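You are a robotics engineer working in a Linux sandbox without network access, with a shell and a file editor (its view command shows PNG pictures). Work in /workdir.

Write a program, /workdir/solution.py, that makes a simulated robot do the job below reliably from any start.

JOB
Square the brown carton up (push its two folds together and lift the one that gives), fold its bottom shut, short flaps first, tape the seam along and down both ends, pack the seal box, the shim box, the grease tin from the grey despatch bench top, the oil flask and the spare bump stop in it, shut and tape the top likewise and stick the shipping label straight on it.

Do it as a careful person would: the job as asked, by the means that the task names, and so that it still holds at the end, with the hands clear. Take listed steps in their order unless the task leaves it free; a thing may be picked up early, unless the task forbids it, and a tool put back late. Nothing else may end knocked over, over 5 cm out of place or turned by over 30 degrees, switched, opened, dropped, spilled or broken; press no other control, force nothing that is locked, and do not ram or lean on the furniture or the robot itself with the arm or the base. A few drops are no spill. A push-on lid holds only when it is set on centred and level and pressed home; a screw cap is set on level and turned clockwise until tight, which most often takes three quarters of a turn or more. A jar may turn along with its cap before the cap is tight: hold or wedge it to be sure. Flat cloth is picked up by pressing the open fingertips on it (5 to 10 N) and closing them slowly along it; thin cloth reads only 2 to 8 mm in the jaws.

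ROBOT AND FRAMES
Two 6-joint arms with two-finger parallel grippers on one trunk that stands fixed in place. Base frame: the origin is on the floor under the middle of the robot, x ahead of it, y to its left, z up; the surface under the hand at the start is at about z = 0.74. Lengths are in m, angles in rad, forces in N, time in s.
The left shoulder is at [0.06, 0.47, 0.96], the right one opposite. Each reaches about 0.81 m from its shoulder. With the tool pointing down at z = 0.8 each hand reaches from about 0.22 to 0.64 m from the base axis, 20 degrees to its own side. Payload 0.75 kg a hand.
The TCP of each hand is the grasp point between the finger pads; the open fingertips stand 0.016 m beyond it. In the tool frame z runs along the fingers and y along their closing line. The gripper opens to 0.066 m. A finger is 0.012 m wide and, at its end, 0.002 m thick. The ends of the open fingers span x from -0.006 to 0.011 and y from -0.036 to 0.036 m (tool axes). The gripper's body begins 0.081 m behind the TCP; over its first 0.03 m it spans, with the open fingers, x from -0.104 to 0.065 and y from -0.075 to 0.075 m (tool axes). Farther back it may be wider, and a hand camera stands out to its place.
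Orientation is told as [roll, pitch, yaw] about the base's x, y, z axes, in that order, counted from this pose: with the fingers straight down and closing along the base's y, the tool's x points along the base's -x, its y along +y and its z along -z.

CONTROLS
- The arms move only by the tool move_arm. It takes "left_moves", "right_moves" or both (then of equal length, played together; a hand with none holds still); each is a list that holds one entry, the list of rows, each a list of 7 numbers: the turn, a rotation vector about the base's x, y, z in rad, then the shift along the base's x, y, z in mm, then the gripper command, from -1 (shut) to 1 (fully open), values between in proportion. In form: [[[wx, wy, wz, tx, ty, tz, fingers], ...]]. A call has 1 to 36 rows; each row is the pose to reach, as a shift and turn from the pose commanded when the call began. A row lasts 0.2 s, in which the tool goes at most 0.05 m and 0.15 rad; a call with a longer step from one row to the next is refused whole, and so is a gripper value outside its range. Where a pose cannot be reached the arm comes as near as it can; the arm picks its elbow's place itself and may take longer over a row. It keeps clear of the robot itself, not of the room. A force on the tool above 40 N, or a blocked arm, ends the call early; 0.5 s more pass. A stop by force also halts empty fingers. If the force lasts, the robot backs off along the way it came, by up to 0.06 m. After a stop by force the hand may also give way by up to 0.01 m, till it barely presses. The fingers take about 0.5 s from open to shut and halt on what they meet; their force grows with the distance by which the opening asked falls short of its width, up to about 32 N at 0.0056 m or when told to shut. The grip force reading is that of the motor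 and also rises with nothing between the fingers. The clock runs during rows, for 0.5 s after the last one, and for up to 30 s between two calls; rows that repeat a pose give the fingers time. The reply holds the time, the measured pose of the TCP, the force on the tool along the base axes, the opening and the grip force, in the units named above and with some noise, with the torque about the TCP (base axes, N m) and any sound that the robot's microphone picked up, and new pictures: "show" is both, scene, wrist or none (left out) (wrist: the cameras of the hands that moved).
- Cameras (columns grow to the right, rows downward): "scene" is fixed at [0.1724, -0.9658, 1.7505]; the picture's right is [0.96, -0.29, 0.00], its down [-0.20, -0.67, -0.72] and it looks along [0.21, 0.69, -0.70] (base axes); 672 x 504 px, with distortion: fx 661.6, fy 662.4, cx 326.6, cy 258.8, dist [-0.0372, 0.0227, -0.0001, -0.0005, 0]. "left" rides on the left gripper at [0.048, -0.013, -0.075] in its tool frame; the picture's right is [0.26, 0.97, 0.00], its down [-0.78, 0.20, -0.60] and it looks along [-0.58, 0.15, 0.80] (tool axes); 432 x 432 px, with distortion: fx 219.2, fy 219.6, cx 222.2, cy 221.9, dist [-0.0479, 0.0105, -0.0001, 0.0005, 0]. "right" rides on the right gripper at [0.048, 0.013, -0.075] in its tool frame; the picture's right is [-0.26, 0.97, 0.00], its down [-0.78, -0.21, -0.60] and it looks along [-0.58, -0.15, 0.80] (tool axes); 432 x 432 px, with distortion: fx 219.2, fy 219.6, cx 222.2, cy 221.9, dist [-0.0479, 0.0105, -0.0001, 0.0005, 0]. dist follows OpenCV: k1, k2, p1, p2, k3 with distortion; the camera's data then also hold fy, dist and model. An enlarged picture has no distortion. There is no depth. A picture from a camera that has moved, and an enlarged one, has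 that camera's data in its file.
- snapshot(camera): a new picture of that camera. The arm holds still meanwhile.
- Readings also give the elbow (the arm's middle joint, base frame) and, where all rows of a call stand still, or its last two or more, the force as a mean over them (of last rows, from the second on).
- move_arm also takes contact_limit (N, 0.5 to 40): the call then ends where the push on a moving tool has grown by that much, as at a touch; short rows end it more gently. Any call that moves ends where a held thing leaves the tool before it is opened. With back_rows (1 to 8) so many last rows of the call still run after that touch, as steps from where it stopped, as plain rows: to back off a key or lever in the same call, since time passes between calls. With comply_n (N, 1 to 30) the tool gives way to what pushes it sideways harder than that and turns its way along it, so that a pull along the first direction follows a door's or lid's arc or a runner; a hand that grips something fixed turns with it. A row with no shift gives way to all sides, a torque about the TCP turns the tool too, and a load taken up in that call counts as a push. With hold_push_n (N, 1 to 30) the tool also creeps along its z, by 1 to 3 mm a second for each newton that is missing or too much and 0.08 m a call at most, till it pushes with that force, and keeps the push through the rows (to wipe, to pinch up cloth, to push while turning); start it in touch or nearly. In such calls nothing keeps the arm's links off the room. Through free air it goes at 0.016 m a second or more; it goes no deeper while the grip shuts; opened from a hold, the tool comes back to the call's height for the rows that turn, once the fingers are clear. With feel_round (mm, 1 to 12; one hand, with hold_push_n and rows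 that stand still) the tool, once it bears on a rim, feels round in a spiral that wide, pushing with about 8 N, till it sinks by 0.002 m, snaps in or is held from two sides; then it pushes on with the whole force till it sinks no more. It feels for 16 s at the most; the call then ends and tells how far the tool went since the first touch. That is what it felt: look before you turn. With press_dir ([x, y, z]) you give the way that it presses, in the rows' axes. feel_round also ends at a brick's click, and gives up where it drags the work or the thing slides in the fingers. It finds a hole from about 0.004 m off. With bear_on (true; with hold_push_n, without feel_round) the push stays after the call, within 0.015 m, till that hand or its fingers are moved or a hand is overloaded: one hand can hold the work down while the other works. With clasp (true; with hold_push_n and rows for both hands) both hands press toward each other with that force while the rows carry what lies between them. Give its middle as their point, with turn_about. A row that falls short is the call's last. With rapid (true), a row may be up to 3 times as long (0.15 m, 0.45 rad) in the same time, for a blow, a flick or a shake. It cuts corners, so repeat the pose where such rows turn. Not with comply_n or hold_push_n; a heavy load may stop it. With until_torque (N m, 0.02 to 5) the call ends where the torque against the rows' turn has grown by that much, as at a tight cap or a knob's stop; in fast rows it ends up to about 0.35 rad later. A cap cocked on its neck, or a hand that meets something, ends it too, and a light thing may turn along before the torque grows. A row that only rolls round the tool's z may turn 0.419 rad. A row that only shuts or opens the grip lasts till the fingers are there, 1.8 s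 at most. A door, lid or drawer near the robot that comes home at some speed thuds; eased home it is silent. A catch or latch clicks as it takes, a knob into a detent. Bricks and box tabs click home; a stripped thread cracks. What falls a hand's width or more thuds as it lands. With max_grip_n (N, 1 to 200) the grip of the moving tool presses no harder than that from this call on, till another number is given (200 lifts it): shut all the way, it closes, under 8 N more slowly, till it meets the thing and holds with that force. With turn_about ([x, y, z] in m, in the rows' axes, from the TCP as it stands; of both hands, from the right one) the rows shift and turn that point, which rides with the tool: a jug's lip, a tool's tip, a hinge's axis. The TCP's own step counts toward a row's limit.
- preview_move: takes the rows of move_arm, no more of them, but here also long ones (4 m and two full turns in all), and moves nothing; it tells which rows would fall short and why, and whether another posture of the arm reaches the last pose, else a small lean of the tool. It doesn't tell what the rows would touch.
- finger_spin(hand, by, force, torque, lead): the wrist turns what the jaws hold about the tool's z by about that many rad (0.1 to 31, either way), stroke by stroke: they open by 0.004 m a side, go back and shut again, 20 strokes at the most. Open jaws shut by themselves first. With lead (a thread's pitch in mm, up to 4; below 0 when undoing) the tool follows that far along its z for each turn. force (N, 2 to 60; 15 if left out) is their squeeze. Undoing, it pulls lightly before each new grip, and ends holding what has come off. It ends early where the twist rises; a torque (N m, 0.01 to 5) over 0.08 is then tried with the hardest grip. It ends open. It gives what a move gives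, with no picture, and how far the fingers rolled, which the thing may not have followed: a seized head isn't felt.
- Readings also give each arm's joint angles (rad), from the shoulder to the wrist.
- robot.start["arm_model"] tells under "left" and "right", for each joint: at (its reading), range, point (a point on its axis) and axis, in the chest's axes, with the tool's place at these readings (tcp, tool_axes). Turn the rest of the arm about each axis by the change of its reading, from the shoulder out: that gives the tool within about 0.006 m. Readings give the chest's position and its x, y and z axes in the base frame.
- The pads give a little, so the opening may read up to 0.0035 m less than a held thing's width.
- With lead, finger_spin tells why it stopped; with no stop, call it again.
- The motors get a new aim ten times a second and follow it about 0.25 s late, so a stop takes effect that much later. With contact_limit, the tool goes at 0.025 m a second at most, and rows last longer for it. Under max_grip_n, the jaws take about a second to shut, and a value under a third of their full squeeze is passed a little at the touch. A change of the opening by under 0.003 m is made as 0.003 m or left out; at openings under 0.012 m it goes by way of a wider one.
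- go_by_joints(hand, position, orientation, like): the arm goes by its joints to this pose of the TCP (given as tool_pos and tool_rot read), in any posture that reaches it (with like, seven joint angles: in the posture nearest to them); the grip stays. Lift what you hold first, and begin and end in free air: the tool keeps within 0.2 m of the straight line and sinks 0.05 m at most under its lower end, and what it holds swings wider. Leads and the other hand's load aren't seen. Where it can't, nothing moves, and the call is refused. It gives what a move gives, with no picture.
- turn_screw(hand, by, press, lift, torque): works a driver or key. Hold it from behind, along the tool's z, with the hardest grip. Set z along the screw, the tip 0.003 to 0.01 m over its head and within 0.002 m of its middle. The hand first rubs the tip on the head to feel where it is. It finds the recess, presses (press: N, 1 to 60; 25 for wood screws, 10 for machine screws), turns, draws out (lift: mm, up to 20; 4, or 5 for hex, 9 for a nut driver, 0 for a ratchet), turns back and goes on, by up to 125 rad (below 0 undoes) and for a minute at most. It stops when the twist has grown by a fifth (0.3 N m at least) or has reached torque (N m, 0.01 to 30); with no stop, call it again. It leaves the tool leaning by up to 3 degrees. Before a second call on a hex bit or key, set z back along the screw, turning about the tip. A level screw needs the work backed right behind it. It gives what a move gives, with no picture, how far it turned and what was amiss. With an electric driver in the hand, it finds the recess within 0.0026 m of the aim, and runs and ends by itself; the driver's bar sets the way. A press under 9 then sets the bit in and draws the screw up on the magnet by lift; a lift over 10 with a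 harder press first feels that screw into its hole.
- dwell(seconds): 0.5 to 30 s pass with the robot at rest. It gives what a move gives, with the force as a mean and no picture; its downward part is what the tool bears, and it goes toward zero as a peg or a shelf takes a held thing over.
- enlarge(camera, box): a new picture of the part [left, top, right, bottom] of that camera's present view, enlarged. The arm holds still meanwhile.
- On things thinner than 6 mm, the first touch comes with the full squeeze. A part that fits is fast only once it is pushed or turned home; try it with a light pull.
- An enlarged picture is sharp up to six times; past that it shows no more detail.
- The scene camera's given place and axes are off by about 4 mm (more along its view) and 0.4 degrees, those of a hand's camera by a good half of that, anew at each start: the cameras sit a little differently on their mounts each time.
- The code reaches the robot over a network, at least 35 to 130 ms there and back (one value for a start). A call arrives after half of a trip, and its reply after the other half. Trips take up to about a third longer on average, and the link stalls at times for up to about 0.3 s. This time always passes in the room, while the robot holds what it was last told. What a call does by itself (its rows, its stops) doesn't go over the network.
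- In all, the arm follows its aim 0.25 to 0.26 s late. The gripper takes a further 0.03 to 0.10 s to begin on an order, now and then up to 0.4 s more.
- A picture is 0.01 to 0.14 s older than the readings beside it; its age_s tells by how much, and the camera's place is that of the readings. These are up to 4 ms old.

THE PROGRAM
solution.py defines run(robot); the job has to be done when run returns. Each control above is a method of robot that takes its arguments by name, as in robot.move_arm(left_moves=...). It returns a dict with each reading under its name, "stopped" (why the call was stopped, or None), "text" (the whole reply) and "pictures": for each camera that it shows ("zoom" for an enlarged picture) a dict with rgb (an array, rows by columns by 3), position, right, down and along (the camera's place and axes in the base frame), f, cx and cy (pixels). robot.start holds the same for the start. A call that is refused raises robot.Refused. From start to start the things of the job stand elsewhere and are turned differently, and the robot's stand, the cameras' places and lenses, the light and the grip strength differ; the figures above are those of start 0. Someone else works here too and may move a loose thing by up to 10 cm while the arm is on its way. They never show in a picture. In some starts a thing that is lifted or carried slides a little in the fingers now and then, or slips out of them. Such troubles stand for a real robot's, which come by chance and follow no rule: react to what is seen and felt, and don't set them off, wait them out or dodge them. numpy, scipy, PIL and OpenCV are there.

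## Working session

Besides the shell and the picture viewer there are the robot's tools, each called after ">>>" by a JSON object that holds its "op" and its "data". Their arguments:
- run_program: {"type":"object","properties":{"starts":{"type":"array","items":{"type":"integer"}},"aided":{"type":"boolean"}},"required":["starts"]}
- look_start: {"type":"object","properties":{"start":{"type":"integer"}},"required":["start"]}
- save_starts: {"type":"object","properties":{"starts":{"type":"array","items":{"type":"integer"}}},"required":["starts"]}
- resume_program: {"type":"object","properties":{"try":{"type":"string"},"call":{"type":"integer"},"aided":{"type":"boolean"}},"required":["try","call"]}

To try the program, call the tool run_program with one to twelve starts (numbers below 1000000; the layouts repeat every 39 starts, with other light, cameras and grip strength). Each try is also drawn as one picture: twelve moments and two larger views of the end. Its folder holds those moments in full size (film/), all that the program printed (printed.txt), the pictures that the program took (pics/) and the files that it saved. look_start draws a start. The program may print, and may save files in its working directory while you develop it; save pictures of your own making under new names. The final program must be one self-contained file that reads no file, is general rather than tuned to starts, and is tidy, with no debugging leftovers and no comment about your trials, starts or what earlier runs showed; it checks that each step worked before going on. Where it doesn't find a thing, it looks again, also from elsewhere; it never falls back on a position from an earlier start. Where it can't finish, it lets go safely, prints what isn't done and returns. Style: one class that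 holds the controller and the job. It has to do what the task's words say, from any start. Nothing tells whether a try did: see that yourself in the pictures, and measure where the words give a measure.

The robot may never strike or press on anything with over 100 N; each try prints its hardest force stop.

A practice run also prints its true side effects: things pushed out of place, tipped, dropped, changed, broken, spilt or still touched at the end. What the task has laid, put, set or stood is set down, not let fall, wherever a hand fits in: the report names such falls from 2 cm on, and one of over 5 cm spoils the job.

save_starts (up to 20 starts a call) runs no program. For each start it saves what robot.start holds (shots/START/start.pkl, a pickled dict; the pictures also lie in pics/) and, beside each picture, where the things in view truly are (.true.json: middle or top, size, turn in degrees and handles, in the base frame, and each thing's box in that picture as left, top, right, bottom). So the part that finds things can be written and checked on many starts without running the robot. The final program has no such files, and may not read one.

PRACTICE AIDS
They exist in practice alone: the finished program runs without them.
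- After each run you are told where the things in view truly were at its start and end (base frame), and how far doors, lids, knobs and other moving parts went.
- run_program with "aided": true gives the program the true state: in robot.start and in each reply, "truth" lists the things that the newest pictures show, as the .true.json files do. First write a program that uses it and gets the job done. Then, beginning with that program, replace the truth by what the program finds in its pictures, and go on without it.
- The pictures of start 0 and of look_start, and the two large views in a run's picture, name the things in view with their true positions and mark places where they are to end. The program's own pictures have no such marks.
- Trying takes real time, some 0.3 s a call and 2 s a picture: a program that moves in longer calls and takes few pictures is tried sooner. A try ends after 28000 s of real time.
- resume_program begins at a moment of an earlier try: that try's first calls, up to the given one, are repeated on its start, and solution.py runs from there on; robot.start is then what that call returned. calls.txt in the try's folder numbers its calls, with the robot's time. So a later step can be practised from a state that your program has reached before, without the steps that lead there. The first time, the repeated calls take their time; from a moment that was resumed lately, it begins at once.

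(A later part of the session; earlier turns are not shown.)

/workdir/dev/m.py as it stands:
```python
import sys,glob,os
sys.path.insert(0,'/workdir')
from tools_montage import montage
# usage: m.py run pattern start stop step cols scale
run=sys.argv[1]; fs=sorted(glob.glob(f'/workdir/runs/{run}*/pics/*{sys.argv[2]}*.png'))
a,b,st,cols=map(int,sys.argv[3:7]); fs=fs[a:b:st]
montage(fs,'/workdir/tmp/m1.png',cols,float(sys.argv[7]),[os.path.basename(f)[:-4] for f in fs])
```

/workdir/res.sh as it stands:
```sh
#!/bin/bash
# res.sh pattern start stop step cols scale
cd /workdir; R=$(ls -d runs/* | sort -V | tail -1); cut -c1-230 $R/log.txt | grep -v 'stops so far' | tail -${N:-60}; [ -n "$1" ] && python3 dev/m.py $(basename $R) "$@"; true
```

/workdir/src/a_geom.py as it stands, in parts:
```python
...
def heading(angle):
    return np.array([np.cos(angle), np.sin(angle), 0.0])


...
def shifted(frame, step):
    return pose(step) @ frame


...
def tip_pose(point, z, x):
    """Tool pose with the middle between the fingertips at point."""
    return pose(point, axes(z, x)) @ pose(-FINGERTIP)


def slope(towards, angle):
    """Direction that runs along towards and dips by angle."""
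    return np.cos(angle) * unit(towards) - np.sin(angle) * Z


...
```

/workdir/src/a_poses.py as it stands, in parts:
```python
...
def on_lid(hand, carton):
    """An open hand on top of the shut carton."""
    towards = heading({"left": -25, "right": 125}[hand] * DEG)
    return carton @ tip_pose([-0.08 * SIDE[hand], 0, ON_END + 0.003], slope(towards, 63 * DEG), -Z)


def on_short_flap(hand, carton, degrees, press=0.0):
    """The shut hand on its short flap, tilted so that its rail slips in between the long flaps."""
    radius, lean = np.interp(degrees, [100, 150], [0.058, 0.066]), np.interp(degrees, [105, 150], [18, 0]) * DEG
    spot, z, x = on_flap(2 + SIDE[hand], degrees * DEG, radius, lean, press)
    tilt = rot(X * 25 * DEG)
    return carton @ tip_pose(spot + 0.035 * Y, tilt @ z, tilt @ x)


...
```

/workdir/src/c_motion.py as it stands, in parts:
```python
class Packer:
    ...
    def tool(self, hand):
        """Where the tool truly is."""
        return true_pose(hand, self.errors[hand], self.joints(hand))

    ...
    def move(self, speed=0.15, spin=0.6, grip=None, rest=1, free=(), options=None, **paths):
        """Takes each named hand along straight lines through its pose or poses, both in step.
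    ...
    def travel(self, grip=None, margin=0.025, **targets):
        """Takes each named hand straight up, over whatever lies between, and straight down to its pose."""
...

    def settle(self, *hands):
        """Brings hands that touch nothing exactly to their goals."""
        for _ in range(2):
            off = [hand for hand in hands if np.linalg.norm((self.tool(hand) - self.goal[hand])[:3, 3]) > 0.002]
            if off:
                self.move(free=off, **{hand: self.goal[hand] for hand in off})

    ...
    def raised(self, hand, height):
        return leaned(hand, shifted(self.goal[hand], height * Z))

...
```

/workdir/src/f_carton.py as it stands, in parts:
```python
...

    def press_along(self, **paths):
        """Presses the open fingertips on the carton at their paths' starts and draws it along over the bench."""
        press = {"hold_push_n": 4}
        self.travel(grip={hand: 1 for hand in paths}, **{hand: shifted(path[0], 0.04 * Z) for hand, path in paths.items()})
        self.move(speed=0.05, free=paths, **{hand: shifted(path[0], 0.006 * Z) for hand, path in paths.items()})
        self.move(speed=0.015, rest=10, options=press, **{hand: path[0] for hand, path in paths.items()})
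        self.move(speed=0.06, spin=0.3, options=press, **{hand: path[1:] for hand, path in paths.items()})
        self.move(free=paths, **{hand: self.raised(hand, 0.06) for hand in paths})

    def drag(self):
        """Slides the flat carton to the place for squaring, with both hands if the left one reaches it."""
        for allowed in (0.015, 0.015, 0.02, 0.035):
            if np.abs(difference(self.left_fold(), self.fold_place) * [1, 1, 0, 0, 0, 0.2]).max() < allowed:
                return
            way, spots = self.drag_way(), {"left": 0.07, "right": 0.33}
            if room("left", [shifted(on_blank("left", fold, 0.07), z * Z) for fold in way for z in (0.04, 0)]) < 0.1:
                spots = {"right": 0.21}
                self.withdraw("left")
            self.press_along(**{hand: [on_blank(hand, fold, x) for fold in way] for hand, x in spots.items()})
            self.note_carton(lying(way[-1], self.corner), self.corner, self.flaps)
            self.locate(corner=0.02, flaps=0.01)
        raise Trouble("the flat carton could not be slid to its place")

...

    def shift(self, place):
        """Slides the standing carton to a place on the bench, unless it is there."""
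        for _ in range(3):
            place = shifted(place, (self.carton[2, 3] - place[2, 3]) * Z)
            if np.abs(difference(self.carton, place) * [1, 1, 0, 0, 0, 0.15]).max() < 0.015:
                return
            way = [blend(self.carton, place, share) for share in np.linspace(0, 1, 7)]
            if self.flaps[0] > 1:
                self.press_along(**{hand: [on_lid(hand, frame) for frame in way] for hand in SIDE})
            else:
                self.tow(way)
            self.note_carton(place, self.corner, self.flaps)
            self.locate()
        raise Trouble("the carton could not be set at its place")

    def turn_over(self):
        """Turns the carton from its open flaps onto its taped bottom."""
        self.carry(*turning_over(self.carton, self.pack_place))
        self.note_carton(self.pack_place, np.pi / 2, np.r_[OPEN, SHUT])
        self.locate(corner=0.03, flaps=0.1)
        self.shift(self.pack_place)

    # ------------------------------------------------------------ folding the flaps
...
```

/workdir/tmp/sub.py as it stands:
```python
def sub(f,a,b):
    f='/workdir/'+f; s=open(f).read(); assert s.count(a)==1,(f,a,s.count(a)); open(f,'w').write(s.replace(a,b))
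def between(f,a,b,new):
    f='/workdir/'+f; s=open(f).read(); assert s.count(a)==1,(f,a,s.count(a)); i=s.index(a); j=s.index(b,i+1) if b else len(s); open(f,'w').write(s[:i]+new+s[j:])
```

>>> {"op": "resume_program", "data": {"try": "067_start0", "call": 290, "aided": true}}

```text
start 0: the program ran to its end; ended at 575 s after 31 calls; force stops 0; side effects: none; picture: runs/068_start0/film.png
truly, at the start (base frame, m): brown carton middle [0.384, -0.157, 0.742], turned -57.0 degrees; seal box middle [0.587, 0.26, 0.756], turned -176.0 degrees; brown carton inside top [0.346, -0.181, 0.828], turned -57.0 degrees; shim box middle [0.296, 0.164, 0.751], turned -44.0 degrees; grease tin middle [0.374, 0.075, 0.753], turned -70.0 degrees; oil flask middle [0.383, 0.272, 0.755], turned -150.0 degrees; spare bump stop middle [0.506, 0.104, 0.76], turned -136.0 degrees; shipping label middle [0.638, 0.106, 0.815], turned -61.0 degrees; brown carton left wall middle [0.365, -0.128, 0.749], turned to 2.0 degrees (shut 90.0, open 0.0); brown carton left bottom flap middle [0.289, -0.176, 0.749], turned to 0.0 degrees (shut 90.0, open 0.0); brown carton front bottom flap middle [0.305, -0.208, 0.742], turned to 0.0 degrees (shut 90.0, open 0.0); brown carton left top flap middle [0.44, -0.079, 0.749], turned to 0.0 degrees (shut 90.0, open 0.0); brown carton front top flap middle [0.463, -0.107, 0.742], turned to 0.0 degrees (shut 90.0, open 0.0); brown carton back wall middle [0.475, -0.3, 0.752], turned to 178.0 degrees (shut 90.0, open 0.0); brown carton back bottom flap middle [0.396, -0.351, 0.752], turned to 0.0 degrees (shut 90.0, open 0.0); brown carton back top flap middle [0.554, -0.25, 0.752], turned to 0.0 degrees (shut 90.0, open 0.0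)
truly, at the end (base frame, m): brown carton middle [0.259, -0.05, 0.876], turned -73.0 degrees; seal box middle [0.587, 0.26, 0.756], turned -176.0 degrees; brown carton inside top [0.342, -0.024, 0.921], turned -73.0 degrees; shim box middle [0.469, 0.244, 0.751], turned -28.0 degrees; oil flask middle [0.414, 0.345, 0.755], turned 158.0 degrees; spare bump stop middle [0.529, 0.364, 0.76], turned -122.0 degrees; shipping label middle [0.638, 0.106, 0.815], turned -61.0 degrees; brown carton left bottom flap middle [0.319, 0.047, 0.921], turned to 92.3 degrees (shut 90.0, open 0.0); brown carton right bottom flap middle [0.368, -0.102, 0.921], turned to 92.6 degrees (shut 90.0, open 0.0); brown carton front bottom flap middle [0.3, -0.037, 0.927], turned to 90.1 degrees (shut 90.0, open 0.0); brown carton left wall middle [0.308, 0.089, 0.876], turned to 87.7 degrees (shut 90.0, open 0.0); brown carton right wall middle [0.379, -0.144, 0.876], turned to 87.7 degrees (shut 90.0, open 0.0); brown carton back bottom flap middle [0.386, -0.018, 0.927], turned to 90.3 degrees (shut 90.0, open 0.0); brown carton back wall middle [0.427, -0.005, 0.876], turned to 92.3 degrees (shut 90.0, open 0.0); brown carton left top flap middle [0.308, 0.089, 0.786], turned to 0.3 degrees (shut 90.0, open 0.0); brown carton right top flap middle [0.378, -0.144, 0.786], turned to -0.0 degrees (shut 90.0, open 0.0)
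truly, parts that move: brown carton left wall turns from 90 (shut) to 0 (open) degrees: 2 at the start, 2 to 87.7 on the way, 87.7 at the end; brown carton left bottom flap turns from 90 (shut) to 0 (open) degrees: 0 at the start, 0 to 92.6 on the way, 92.3 at the end; brown carton front bottom flap turns from 90 (shut) to 0 (open) degrees: 0 at the start, 0 to 90.1 on the way, 90.1 at the end; brown carton left top flap turns from 90 (shut) to 0 (open) degrees: 0 at the start, 0 to 0.4 on the way, 0.3 at the end; brown carton front top flap turns from 90 (shut) to 0 (open) degrees: 0 at the start, -0.4 to 1.3 on the way, -0.4 at the end; brown carton back wall turns from 90 (shut) to 0 (open) degrees: 178 at the start, 92.3 to 178 on the way, 92.3 at the end; brown carton back bottom flap turns from 90 (shut) to 0 (open) degrees: 0 at the start, 0 to 90.3 on the way, 90.3 at the end; brown carton back top flap turns from 90 (shut) to 0 (open) degrees: 0 at the start, 0 to 0 on the way, 0 at the end
```

```bash
cd /workdir; N=120 ./res.sh zoom 0 40 1 4 0.45
```

```text
[294 534] locate [ 0.387 -0.082] -35 err [ 6. -4.  1. -1.] moved [ 6. -0.  2.] th 89/88 [90 90 90 90] [90 93 90 92  1  0  0  0]
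[294 534]   share 0.54
[296 539]   press_along 0.1615 L [ 0.318 -0.031  0.953] e[-0.  2. -2.] F[ 1 -1  4] o0.0659 R [ 0.452 -0.134  0.955] e[-0. -1. -0.] F[1 1 5] o0.0655
[297 542]   press_along 0.1515 L [ 0.323 -0.04   0.943] e[ 5. -8. -6.] F[-5 10  7] o0.0659 R [ 0.454 -0.131  0.945] e[ 1.  2. -3.] F[-6 -6  7] o0.0655
[298 546]   press_along 0.1360 L [0.325 0.026 0.941] e[-13. -28.  -8.] F[-10   1  11] o0.0659 R [ 0.372 -0.108  0.944] e[20.  5. -5.] F[8 0 8] o0.0655
[299 547]   press_along 0.1392 L [0.345 0.047 0.988] e[  7.  -7. -21.] F[ 1 -1 -5] o0.0659 R [ 0.352 -0.1    0.987] e[  0.  13. -22.] F[ 1  0 -6] o0.0655
[303 549] locate [ 0.356 -0.031] -71 err [ 5. -5.  1. -1.] moved [10. -1. 12.] th 88/88 [91 90 91 90] [90 93 90 92  0  0  0  0]
[303 549]   share 0.67
[305 554]   press_along 0.1603 L [0.331 0.05  0.955] e[0. 1. 0.] F[ 0 -1  4] o0.0659 R [ 0.377 -0.111  0.955] e[-2. -0.  0.] F[2 2 4] o0.0655
[306 557]   press_along 0.1542 L [0.333 0.046 0.943] e[ 2. -3. -6.] F[-1  4  8] o0.0659 R [ 0.382 -0.108  0.946] e[ 3.  3. -3.] F[-2 -2  9] o0.0655
[307 559]   press_along 0.1496 L [0.331 0.042 0.943] e[ -7. -12.  -6.] F[-8  8  7] o0.0659 R [ 0.368 -0.11   0.946] e[16.  3. -3.] F[7 5 8] o0.0651
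[308 560]   press_along 0.1473 L [0.335 0.048 0.996] e[ -2.  -6. -13.] F[ 2 -2 -4] o0.0659 R [ 0.357 -0.105  0.993] e[  5.   8. -16.] F[ 1  0 -6] o0.0655
[312 562] locate [ 0.351 -0.033] -73 err [ 5. -5.  1. -1.] moved [ 5. -3. 10.] th 88/88 [91 90 92 90] [90 93 90 92  0  0  0  0]
[312 562]   share 0.60
[314 567]   press_along 0.1605 L [0.328 0.049 0.954] e[ 0.  0. -0.] F[ 0 -2  4] o0.0659 R [ 0.372 -0.113  0.955] e[ 1.  0. -0.] F[2 0 4] o0.0655
[315 570]   press_along 0.1547 L [0.331 0.047 0.943] e[ 4. -2. -6.] F[-1  3  7] o0.0659 R [ 0.374 -0.11   0.946] e[ 2.  3. -3.] F[-1 -2  9] o0.0655
[316 571]   press_along 0.1501 L [0.332 0.043 0.943] e[ -6. -11.  -6.] F[-8  7  6] o0.0659 R [ 0.365 -0.11   0.946] e[13.  2. -3.] F[7 6 6] o0.0655
[317 572]   press_along 0.1490 L [0.336 0.047 0.996] e[ -2.  -7. -12.] F[-1  0 -6] o0.0659 R [ 0.355 -0.108  0.996] e[  3.   5. -13.] F[-1  1 -7] o0.0655
[321 575] locate [ 0.348 -0.033] -74 err [ 5. -5.  1. -1.] moved [ 2. -3.  9.] th 88/88 [92 91 92 90] [90 93 90 92  0  0  0  0]
[321 575]   share 0.59
[321 575] RECOVER the carton could not be set at its place ['attempt', 'to_pack_place', 'shift']
[321 575] L [0.266 0.127 1.117] e[ 0.  2. -2.] F[ 5 -6  3] o0.0659 R [ 0.257 -0.179  1.118] e[-0.  1. -1.] F[4 7 4] o0.0655Traceback (most recent call last):
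  File "/workdir/dev/m.py", line 7, in <module>
    montage(fs,'/workdir/tmp/m1.png',cols,float(sys.argv[7]),[os.path.basename(f)[:-4] for f in fs])
    ~~~~~~~^^^^^^^^^^^^^^^^^^^^^^^^^^^^^^^^^^^^^^^^^^^^^^^^^^^^^^^^^^^^^^^^^^^^^^^^^^^^^^^^^^^^^^^^^
  File "/workdir/tools_montage.py", line 5, in montage
    w=max(i.width for i in ims); h=max(i.height for i in ims)
ValueError: max() iterable argument is empty
```

```bash
cd /workdir; cat > tmp/e.py <<'E'
import sys; sys.path.insert(0,'tmp')
from sub import *
between('src/f_carton.py','    def press_along','    def drag(self)','''    def press_along(self, **paths):
        """Presses the open fingertips on the carton and draws it along their paths, leading on by as much as the soft arms trail."""
        press = {"hold_push_n": 3}
        self.travel(grip={hand: 1 for hand in paths}, **{hand: shifted(path[0], 0.04 * Z) for hand, path in paths.items()})
        self.move(speed=0.05, free=paths, **{hand: shifted(path[0], 0.006 * Z) for hand, path in paths.items()})
        self.move(speed=0.015, rest=10, options=press, **{hand: path[0] for hand, path in paths.items()})
        first = {hand: self.offset(hand) for hand in paths}
        self.move(speed=0.06, spin=0.3, options=press, **{hand: path[1:] for hand, path in paths.items()})
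        self.move(speed=0.04, options=press, **{hand: [shifted(path[-1], (first[hand] - self.offset(hand)) * [1, 1, 0]), path[-1]]
                                                for hand, path in paths.items()})
        self.move(free=paths, **{hand: self.raised(hand, 0.06) for hand in paths})

''')
sub('src/c_motion.py','''    def settle(self''','''    def offset(self, hand):
        """Where the tool is, counted from its goal."""
        return (self.tool(hand) - self.goal[hand])[:3, 3]

    def settle(self''')
sub('src/c_motion.py','np.linalg.norm((self.tool(hand) - self.goal[hand])[:3, 3]) > 0.002','np.linalg.norm(self.offset(hand)) > 0.002')
E
python3 tmp/e.py
```

```text
(no output)
```

>>> {"op": "resume_program", "data": {"try": "067_start0", "call": 290, "aided": true}}

```text
start 0: the program ran to its end; ended at 580 s after 34 calls; force stops 0; side effects: none; picture: runs/069_start0/film.png
truly, at the start (base frame, m): brown carton middle [0.384, -0.157, 0.742], turned -57.0 degrees; seal box middle [0.587, 0.26, 0.756], turned -176.0 degrees; brown carton inside top [0.346, -0.181, 0.828], turned -57.0 degrees; shim box middle [0.296, 0.164, 0.751], turned -44.0 degrees; grease tin middle [0.374, 0.075, 0.753], turned -70.0 degrees; oil flask middle [0.383, 0.272, 0.755], turned -150.0 degrees; spare bump stop middle [0.506, 0.104, 0.76], turned -136.0 degrees; shipping label middle [0.638, 0.106, 0.815], turned -61.0 degrees; brown carton left wall middle [0.365, -0.128, 0.749], turned to 2.0 degrees (shut 90.0, open 0.0); brown carton left bottom flap middle [0.289, -0.176, 0.749], turned to 0.0 degrees (shut 90.0, open 0.0); brown carton front bottom flap middle [0.305, -0.208, 0.742], turned to 0.0 degrees (shut 90.0, open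 0.0); brown carton left top flap middle [0.44, -0.079, 0.749], turned to 0.0 degrees (shut 90.0, open 0.0); brown carton front top flap middle [0.463, -0.107, 0.742], turned to 0.0 degrees (shut 90.0, open 0.0); brown carton back wall middle [0.475, -0.3, 0.752], turned to 178.0 degrees (shut 90.0, open 0.0); brown carton back bottom flap middle [0.396, -0.351, 0.752], turned to 0.0 degrees (shut 90.0, open 0.0); brown carton back top flap middle [0.554, -0.25, 0.752], turned to 0.0 degrees (shut 90.0, open 0.0)
truly, at the end (base frame, m): brown carton middle [0.262, -0.047, 0.876], turned -73.0 degrees; seal box middle [0.587, 0.26, 0.756], turned -176.0 degrees; brown carton inside top [0.345, -0.022, 0.921], turned -73.0 degrees; shim box middle [0.469, 0.244, 0.751], turned -28.0 degrees; oil flask middle [0.414, 0.345, 0.755], turned 158.0 degrees; spare bump stop middle [0.529, 0.364, 0.76], turned -122.0 degrees; shipping label middle [0.638, 0.106, 0.815], turned -61.0 degrees; brown carton left bottom flap middle [0.322, 0.05, 0.921], turned to 92.3 degrees (shut 90.0, open 0.0); brown carton right bottom flap middle [0.37, -0.1, 0.921], turned to 92.3 degrees (shut 90.0, open 0.0); brown carton front bottom flap middle [0.303, -0.034, 0.927], turned to 90.2 degrees (shut 90.0, open 0.0); brown carton left wall middle [0.311, 0.092, 0.876], turned to 87.7 degrees (shut 90.0, open 0.0); brown carton back bottom flap middle [0.389, -0.016, 0.927], turned to 90.3 degrees (shut 90.0, open 0.0); brown carton right wall middle [0.38, -0.142, 0.876], turned to 87.7 degrees (shut 90.0, open 0.0); brown carton back wall middle [0.43, -0.003, 0.876], turned to 92.3 degrees (shut 90.0, open 0.0); brown carton left top flap middle [0.311, 0.092, 0.786], turned to 0.2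 degrees (shut 90.0, open 0.0); brown carton right top flap middle [0.38, -0.142, 0.786], turned to -0.0 degrees (shut 90.0, open 0.0)
truly, parts that move: brown carton left wall turns from 90 (shut) to 0 (open) degrees: 2 at the start, 2 to 87.7 on the way, 87.7 at the end; brown carton left bottom flap turns from 90 (shut) to 0 (open) degrees: 0 at the start, 0 to 92.3 on the way, 92.3 at the end; brown carton front bottom flap turns from 90 (shut) to 0 (open) degrees: 0 at the start, 0 to 90.2 on the way, 90.2 at the end; brown carton left top flap turns from 90 (shut) to 0 (open) degrees: 0 at the start, 0 to 0.2 on the way, 0.2 at the end; brown carton front top flap turns from 90 (shut) to 0 (open) degrees: 0 at the start, -1 to 1.3 on the way, -1 at the end; brown carton back wall turns from 90 (shut) to 0 (open) degrees: 178 at the start, 92.3 to 178 on the way, 92.3 at the end; brown carton back bottom flap turns from 90 (shut) to 0 (open) degrees: 0 at the start, 0 to 90.3 on the way, 90.3 at the end; brown carton back top flap turns from 90 (shut) to 0 (open) degrees: 0 at the start, 0 to 0 on the way, 0 at the end
```

```bash
cd /workdir; N=120 ./res.sh zoom 0 40 1 4 0.45
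```

```text
[294 534] locate [ 0.387 -0.082] -35 err [ 6. -4.  1. -1.] moved [ 6. -0.  2.] th 89/88 [90 90 90 90] [90 93 90 92  1  0  0  0]
[294 534]   share 0.55
[296 539]   press_along 0.1624 L [ 0.318 -0.03   0.954] e[-1.  2. -1.] F[ 1 -1  4] o0.0659 R [ 0.453 -0.134  0.955] e[ 0. -1. -0.] F[1 1 5] o0.0655
[297 542]   press_along 0.1570 L [ 0.32  -0.036  0.943] e[ 2. -3. -6.] F[-5 10  6] o0.0659 R [ 0.454 -0.131  0.946] e[ 2.  2. -3.] F[ 0 -2  8] o0.0659
[298 546]   press_along 0.1376 L [0.324 0.028 0.941] e[-13. -26.  -8.] F[-10   2   9] o0.0659 R [ 0.371 -0.108  0.944] e[19.  5. -5.] F[8 2 8] o0.0655
[299 548]   press_along 0.1406 L [0.347 0.047 0.941] e[ 9. -7. -8.] F[-8 10  6] o0.0659 R [ 0.356 -0.101  0.944] e[ 4. 11. -5.] F[-5 -9  7] o0.0651
[300 549]   press_along 0.1453 L [0.343 0.048 0.995] e[  5.  -6. -13.] F[ 1  0 -5] o0.0659 R [ 0.352 -0.104  0.995] e[  0.   8. -14.] F[ 0  0 -6] o0.0655
[304 551] locate [ 0.352 -0.032] -73 err [ 4. -5.  1. -1.] moved [ 6. -2. 10.] th 88/88 [91 90 91 90] [90 93 90 92 -1  0  0  0]
[304 551]   share 0.67
[306 556]   press_along 0.1613 L [0.329 0.05  0.954] e[ 1.  1. -1.] F[ 2 -1  4] o0.0659 R [ 0.373 -0.113  0.956] e[ 1. -0.  1.] F[-1 -1  3] o0.0655
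[307 559]   press_along 0.1547 L [0.329 0.047 0.943] e[ 1. -2. -6.] F[0 1 6] o0.0659 R [ 0.374 -0.109  0.945] e[ 2.  3. -3.] F[ 1 -1  8] o0.0655
[308 561]   press_along 0.1494 L [0.329 0.042 0.943] e[ -9. -12.  -6.] F[-8  7  6] o0.0659 R [ 0.365 -0.11   0.946] e[13.  3. -3.] F[8 5 5] o0.0655
[309 562]   press_along 0.1496 L [0.337 0.047 0.942] e[-1. -7. -6.] F[-3  7 11] o0.0659 R [ 0.364 -0.107  0.945] e[12.  5. -4.] F[-3 -6  6] o0.0655
[310 564]   press_along 0.1492 L [0.335 0.048 0.998] e[ -3.  -7. -11.] F[ 0  0 -4] o0.0659 R [ 0.357 -0.107  0.998] e[  5.   5. -11.] F[ 0  1 -7] o0.0655
[314 566] locate [ 0.35 -0.03] -74 err [ 5. -5.  1. -1.] moved [ 4. -0.  9.] th 88/88 [90 90 91 90] [90 92 90 92 -1  0  0  0]
[314 566]   share 0.67
[316 570]   press_along 0.1611 L [0.33  0.052 0.955] e[ 1.  0. -0.] F[1 0 4] o0.0659 R [ 0.369 -0.112  0.954] e[ 0. -1. -1.] F[2 1 5] o0.0655
[317 573]   press_along 0.1566 L [0.33  0.049 0.943] e[ 1. -2. -6.] F[0 2 6] o0.0659 R [ 0.37  -0.11   0.946] e[ 0.  1. -3.] F[-4 -5  8] o0.0655
[318 575]   press_along 0.1521 L [0.329 0.044 0.943] e[ -9. -11.  -6.] F[-9  8  5] o0.0659 R [ 0.363 -0.112  0.946] e[11.  1. -3.] F[6 3 4] o0.0655
[319 576]   press_along 0.1506 L [0.334 0.046 0.942] e[-4. -8. -6.] F[ 5 -4 10] o0.0659 R [ 0.364 -0.109  0.945] e[12.  3. -4.] F[-3 -8  6] o0.0651
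[320 578]   press_along 0.1496 L [0.332 0.046 0.995] e[ -5.  -9. -14.] F[ 0 -1 -5] o0.0659 R [ 0.356 -0.109  0.998] e[  4.   3. -11.] F[ 1  0 -7] o0.0655
[324 580] locate [ 0.35 -0.03] -74 err [ 5. -5.  1. -1.] moved [ 4. -0.  9.] th 88/88 [90 91 91 90] [90 92 90 92 -1  0  0  0]
[324 580]   share 0.67
[324 580] RECOVER the carton could not be set at its place ['attempt', 'to_pack_place', 'shift']
[324 580] L [0.268 0.127 1.117] e[ 2.  3. -2.] F[ 6 -6  2] o0.0659 R [ 0.255 -0.178  1.117] e[-2.  1. -2.] F[4 7 2] o0.0655Traceback (most recent call last):
  File "/workdir/dev/m.py", line 7, in <module>
    montage(fs,'/workdir/tmp/m1.png',cols,float(sys.argv[7]),[os.path.basename(f)[:-4] for f in fs])
    ~~~~~~~^^^^^^^^^^^^^^^^^^^^^^^^^^^^^^^^^^^^^^^^^^^^^^^^^^^^^^^^^^^^^^^^^^^^^^^^^^^^^^^^^^^^^^^^^
  File "/workdir/tools_montage.py", line 5, in montage
    w=max(i.width for i in ims); h=max(i.height for i in ims)
ValueError: max() iterable argument is empty
```

```bash
cd /workdir; cat > tmp/e.py <<'E'
import sys; sys.path.insert(0,'tmp')
from sub import *
between('src/a_poses.py','    towards = heading({"left": -25','def on_short_flap','''    x, towards = {"left": (-0.106, -5), "right": (0.098, 155)}[hand]
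    return carton @ tip_pose([x, 0, ON_END + 0.003], slope(heading(towards * DEG), 65 * DEG), -Z)


''')
sub('src/f_carton.py','''    def shift(self, place):
        """Slides the standing carton to a place on the bench, unless it is there."""''','''    def shift(self, place, within=0.015):
        """Slides the standing carton to a place on the bench, unless it is near enough."""''')
sub('src/f_carton.py','[1, 1, 0, 0, 0, 0.15]).max() < 0.015:','[1, 1, 0, 0, 0, 0.15]).max() < within:')
sub('src/h_job.py','''        self.shift(self.pack_place)
''','''        self.shift(self.pack_place, 0.03)
''')
E
python3 tmp/e.py
```

```text
(no output)
```

>>> {"op": "resume_program", "data": {"try": "067_start0", "call": 290, "aided": true}}

```text
start 0: the program ran to its end; ended at 593 s after 41 calls; force stops 1, the hardest at 49 N; side effects: w carton left top is still touched; w carton back top is still touched; picture: runs/070_start0/film.png
truly, at the start (base frame, m): brown carton middle [0.384, -0.157, 0.742], turned -57.0 degrees; seal box middle [0.587, 0.26, 0.756], turned -176.0 degrees; brown carton inside top [0.346, -0.181, 0.828], turned -57.0 degrees; shim box middle [0.296, 0.164, 0.751], turned -44.0 degrees; grease tin middle [0.374, 0.075, 0.753], turned -70.0 degrees; oil flask middle [0.383, 0.272, 0.755], turned -150.0 degrees; spare bump stop middle [0.506, 0.104, 0.76], turned -136.0 degrees; shipping label middle [0.638, 0.106, 0.815], turned -61.0 degrees; brown carton left wall middle [0.365, -0.128, 0.749], turned to 2.0 degrees (shut 90.0, open 0.0); brown carton left bottom flap middle [0.289, -0.176, 0.749], turned to 0.0 degrees (shut 90.0, open 0.0); brown carton front bottom flap middle [0.305, -0.208, 0.742], turned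 to 0.0 degrees (shut 90.0, open 0.0); brown carton left top flap middle [0.44, -0.079, 0.749], turned to 0.0 degrees (shut 90.0, open 0.0); brown carton front top flap middle [0.463, -0.107, 0.742], turned to 0.0 degrees (shut 90.0, open 0.0); brown carton back wall middle [0.475, -0.3, 0.752], turned to 178.0 degrees (shut 90.0, open 0.0); brown carton back bottom flap middle [0.396, -0.351, 0.752], turned to 0.0 degrees (shut 90.0, open 0.0); brown carton back top flap middle [0.554, -0.25, 0.752], turned to 0.0 degrees (shut 90.0, open 0.0)
truly, at the end (base frame, m): brown carton middle [0.467, -0.048, 0.792], turned -86.0 degrees; seal box middle [0.587, 0.26, 0.756], turned -176.0 degrees; brown carton inside top [0.38, -0.053, 0.748], turned -86.0 degrees; shim box middle [0.469, 0.244, 0.751], turned -28.0 degrees; grease tin middle [0.263, 0.217, 0.753], turned 166.0 degrees; oil flask middle [0.414, 0.345, 0.755], turned 158.0 degrees; spare bump stop middle [0.529, 0.364, 0.76], turned -122.0 degrees; shipping label middle [0.638, 0.106, 0.815], turned -61.0 degrees; brown carton back top flap middle [0.298, -0.065, 0.886], turned to 5.4 degrees (shut 90.0, open 0.0); brown carton left top flap middle [0.372, 0.064, 0.882], turned to 2.1 degrees (shut 90.0, open 0.0); brown carton right top flap middle [0.388, -0.178, 0.882], turned to -0.0 degrees (shut 90.0, open 0.0); brown carton back wall middle [0.294, -0.065, 0.792], turned to 92.3 degrees (shut 90.0, open 0.0); brown carton right wall middle [0.388, -0.178, 0.792], turned to 87.7 degrees (shut 90.0, open 0.0); brown carton left wall middle [0.372, 0.065, 0.792], turned to 87.7 degrees (shut 90.0, open 0.0); brown carton back bottom flap middle [0.337, -0.062, 0.742], turned to 90.3 degrees (shut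 90.0, open 0.0); brown carton right bottom flap middle [0.384, -0.135, 0.746], turned to 90.0 degrees (shut 90.0, open 0.0)
truly, parts that move: brown carton left wall turns from 90 (shut) to 0 (open) degrees: 2 at the start, 2 to 87.8 on the way, 87.7 at the end; brown carton left bottom flap turns from 90 (shut) to 0 (open) degrees: 0 at the start, 0 to 92.3 on the way, 90 at the end; brown carton front bottom flap turns from 90 (shut) to 0 (open) degrees: 0 at the start, 0 to 90.1 on the way, 90.1 at the end; brown carton left top flap turns from 90 (shut) to 0 (open) degrees: 0 at the start, -0.1 to 2.2 on the way, 2.1 at the end; brown carton front top flap turns from 90 (shut) to 0 (open) degrees: 0 at the start, -1.3 to 1.3 on the way, -1.3 at the end; brown carton back wall turns from 90 (shut) to 0 (open) degrees: 178 at the start, 92.3 to 178 on the way, 92.3 at the end; brown carton back bottom flap turns from 90 (shut) to 0 (open) degrees: 0 at the start, 0 to 90.3 on the way, 90.3 at the end; brown carton back top flap turns from 90 (shut) to 0 (open) degrees: 0 at the start, 0 to 5.5 on the way, 5.4 at the end
```

```bash
cd /workdir; N=120 ./res.sh zoom 0 40 1 4 0.45
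```

```text
[294 534] locate [ 0.387 -0.082] -35 err [ 6. -4.  1. -1.] moved [ 6. -0.  2.] th 89/88 [90 90 90 90] [90 93 90 92  1  0  0  0]
[294 534]   share 0.56
[296 540]   press_along 0.2061 L [ 0.295 -0.017  0.954] e[-1.  2. -2.] F[ 0 -1  4] o0.0659 R [ 0.47  -0.142  0.955] e[ 0. -0. -0.] F[3 1 5] o0.0655
[297 543]   press_along 0.2013 L [ 0.297 -0.021  0.943] e[ 1. -2. -6.] F[-2  4  7] o0.0659 R [ 0.471 -0.139  0.946] e[ 2.  3. -3.] F[3 1 6] o0.0655
[298 546]   press_along 0.1842 L [0.328 0.061 0.941] e[ -5. -18.  -8.] F[-9  3  9] o0.0659 R [ 0.366 -0.128  0.945] e[10.  3. -4.] F[9 3 8] o0.0651
[299 548]   press_along 0.1855 L [0.341 0.074 0.942] e[ 8. -6. -7.] F[-7  9  7] o0.0659 R [ 0.357 -0.12   0.945] e[ 1. 12. -5.] F[-5 -6  6] o0.0655
[300 550]   press_along 0.1910 L [0.338 0.076 0.995] e[  5.  -4. -14.] F[ 1  0 -5] o0.0659 R [ 0.354 -0.123  0.996] e[ -3.   8. -13.] F[-1  0 -6] o0.0655
[304 551] locate [ 0.348 -0.038] -80 err [ 4. -5.  1. -1.] moved [ 2. -8.  3.] th 88/88 [90 90 91 90] [90 92 90 92  1  0  0  0]
[304 551]   share 0.71
[305 553] CK back 305
[305 553]   real 28
[308 562]   carry 0.2718 L [0.322 0.112 0.86 ] e[1. 0. 0.] F[-4  4  4] o0.0000 R [ 0.375 -0.187  0.857] e[ 0.  1. -0.] F[-7 -3  4] o0.0655
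[309 562]    film TRUE [ 0.344 -0.033  0.875] -79.1 z [-0.  0.  1.] th88 b[90 92 90 92] t[? -0 ? -0]
[309 562]       tips [-131.    6.  -19.] [141.   1. -20.]
[310 563]   carry 0.2569 L [0.323 0.104 0.86 ] e[ 0. -0.  0.] F[-4  4  3] o0.0000 R [ 0.375 -0.18   0.857] e[ 2. -0. -0.] F[ 6  1 -5] o0.0655
[311 563]    film TRUE [ 0.344 -0.033  0.875] -79.1 z [-0.  0.  1.] th88 b[90 92 90 92] t[? -0 ? -0]
[311 563]       tips [-123.    6.  -19.] [134.   3. -20.]
[312 567]   carry 0.2519 L [0.331 0.101 0.855] e[ 8. -3. -5.] F[-5 12  5] o0.0000 R [ 0.38  -0.179  0.857] e[ 6.  1. -1.] F[ 3 -7 -2] o0.0659
[313 567]    film TRUE [ 0.35  -0.035  0.875] -79.2 z [0. 0. 1.] th88 b[90 92 90 92] t[? -0 ? -0]
[313 567]       tips [-121.    8.  -24.] [131.   3. -20.]
[314 574]   carry 0.2519 L [0.349 0.109 0.93 ] e[21. -2. 91.] F[ 1 14  2] o0.0000 R [ 0.378 -0.171  0.933] e[14.  1. 97.] F[  4 -13   3] o0.0659
[315 574]    film TRUE [ 0.37  -0.029  0.895] -87.8 z [-0.03 -0.1  -0.99] th88 b[? 90 90 90] t[? -0 6 -0]
[315 574]       tips [-122.   14.  -38.] [129.  -2. -20.]
[316 576]   carry 0.2513 L [0.343 0.105 0.84 ] e[15. -6.  1.] F[-7 16 12] o0.0000 R [ 0.374 -0.172  0.835] e[11. -0. -1.] F[ -5 -14   4] o0.0655
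[317 576]    film TRUE [ 0.365 -0.028  0.793] -87.3 z [-0.  0. -1.] th88 b[? 90 90 90] t[? -0 5 -0]
[317 576]       tips [-121.   14.  -37.] [130.  -2. -35.]
[318 578]   carry 0.2523 L [0.344 0.104 0.84 ] e[15. -7. 15.] F[-4 14 20] o0.0000 R [ 0.371 -0.174  0.82 ] e[ 8. -2. -2.] F[-5 -9  5] o0.0655
[319 578]    film TRUE [ 0.366 -0.029  0.793] -87.0 z [-0. -0. -1.] th88 b[? 90 90 90] t[? -0 5 -0]
[319 578]       tips [-121.   13.  -38.] [130.   2. -20.]
[320 579]   carry 0.2995 L [0.326 0.131 0.824] e[  1. -10.   0.] F[ 5 -4 -7] o0.0000 R [ 0.367 -0.193  0.822] e[-0.  8.  0.] F[ 7  3 -9] o0.0655
[321 579]    film TRUE [ 0.366 -0.026  0.793] -86.7 z [-0. -0. -1.] th88 b[? 90 90 90] t[? -0 5 -0]
[321 579]       tips [-146.   29.  -22.] [153.   9. -22.]
[327 586] locate [ 0.372 -0.032] -87 err [ 6. -6.  2. -0.] moved [26. -2. -4.] th 93/92 [ 0 -1 -1  2] [ 5  0 -1  0 90 90 90 90]
[327 586]   share 0.69
[330 592]   tow 0.1759 L [0.287 0.053 0.938] e[13. -7. 38.] F[-9 18 30] o0.0655 R [ 0.283 -0.132  0.9  ] e[-1.  0.  0.] F[2 1 4] o0.0655
[331 592] text stopped in row 3 (left hand): the force on the tool passed its limit at 49 N (the readings are from after the stop); the commanded pose is now the measured one
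[331 592]   tow 0.1754 L [0.29  0.052 0.937] e[16. -7. 37.] F[-1  0  2] o0.0593 R [ 0.283 -0.132  0.899] e[-2.  0. -1.] F[0 1 0] o0.0538
[331 592] RECOVER a move was stopped (stopped in row 3 (left hand): the force on the tool passed its limit at 49 N (the readings are from after the stop); the commanded pose is now the measured one) ['turn_over', 'shift', 'tow', '
[331 592] L [0.29  0.052 0.937] e[0. 0. 0.] F[-1  0  2] o0.0593 R [ 0.283 -0.132  0.899] e[0. 0. 0.] F[0 1 0] o0.0538
```

```bash
cd /workdir; ls; wc -l src/*
```

```text
cfg.sh
dev
log.sh
mk.sh
pics
res.sh
runs
shots
solution.py
src
start0
tmp
tools_montage.py
  346 src/a_geom.py
  133 src/a_poses.py
  230 src/b_vision.py
  184 src/c_motion.py
  186 src/d_look.py
  242 src/e_bench.py
  224 src/f_carton.py
   88 src/g_tape.py
  103 src/h_job.py
 1736 total
```

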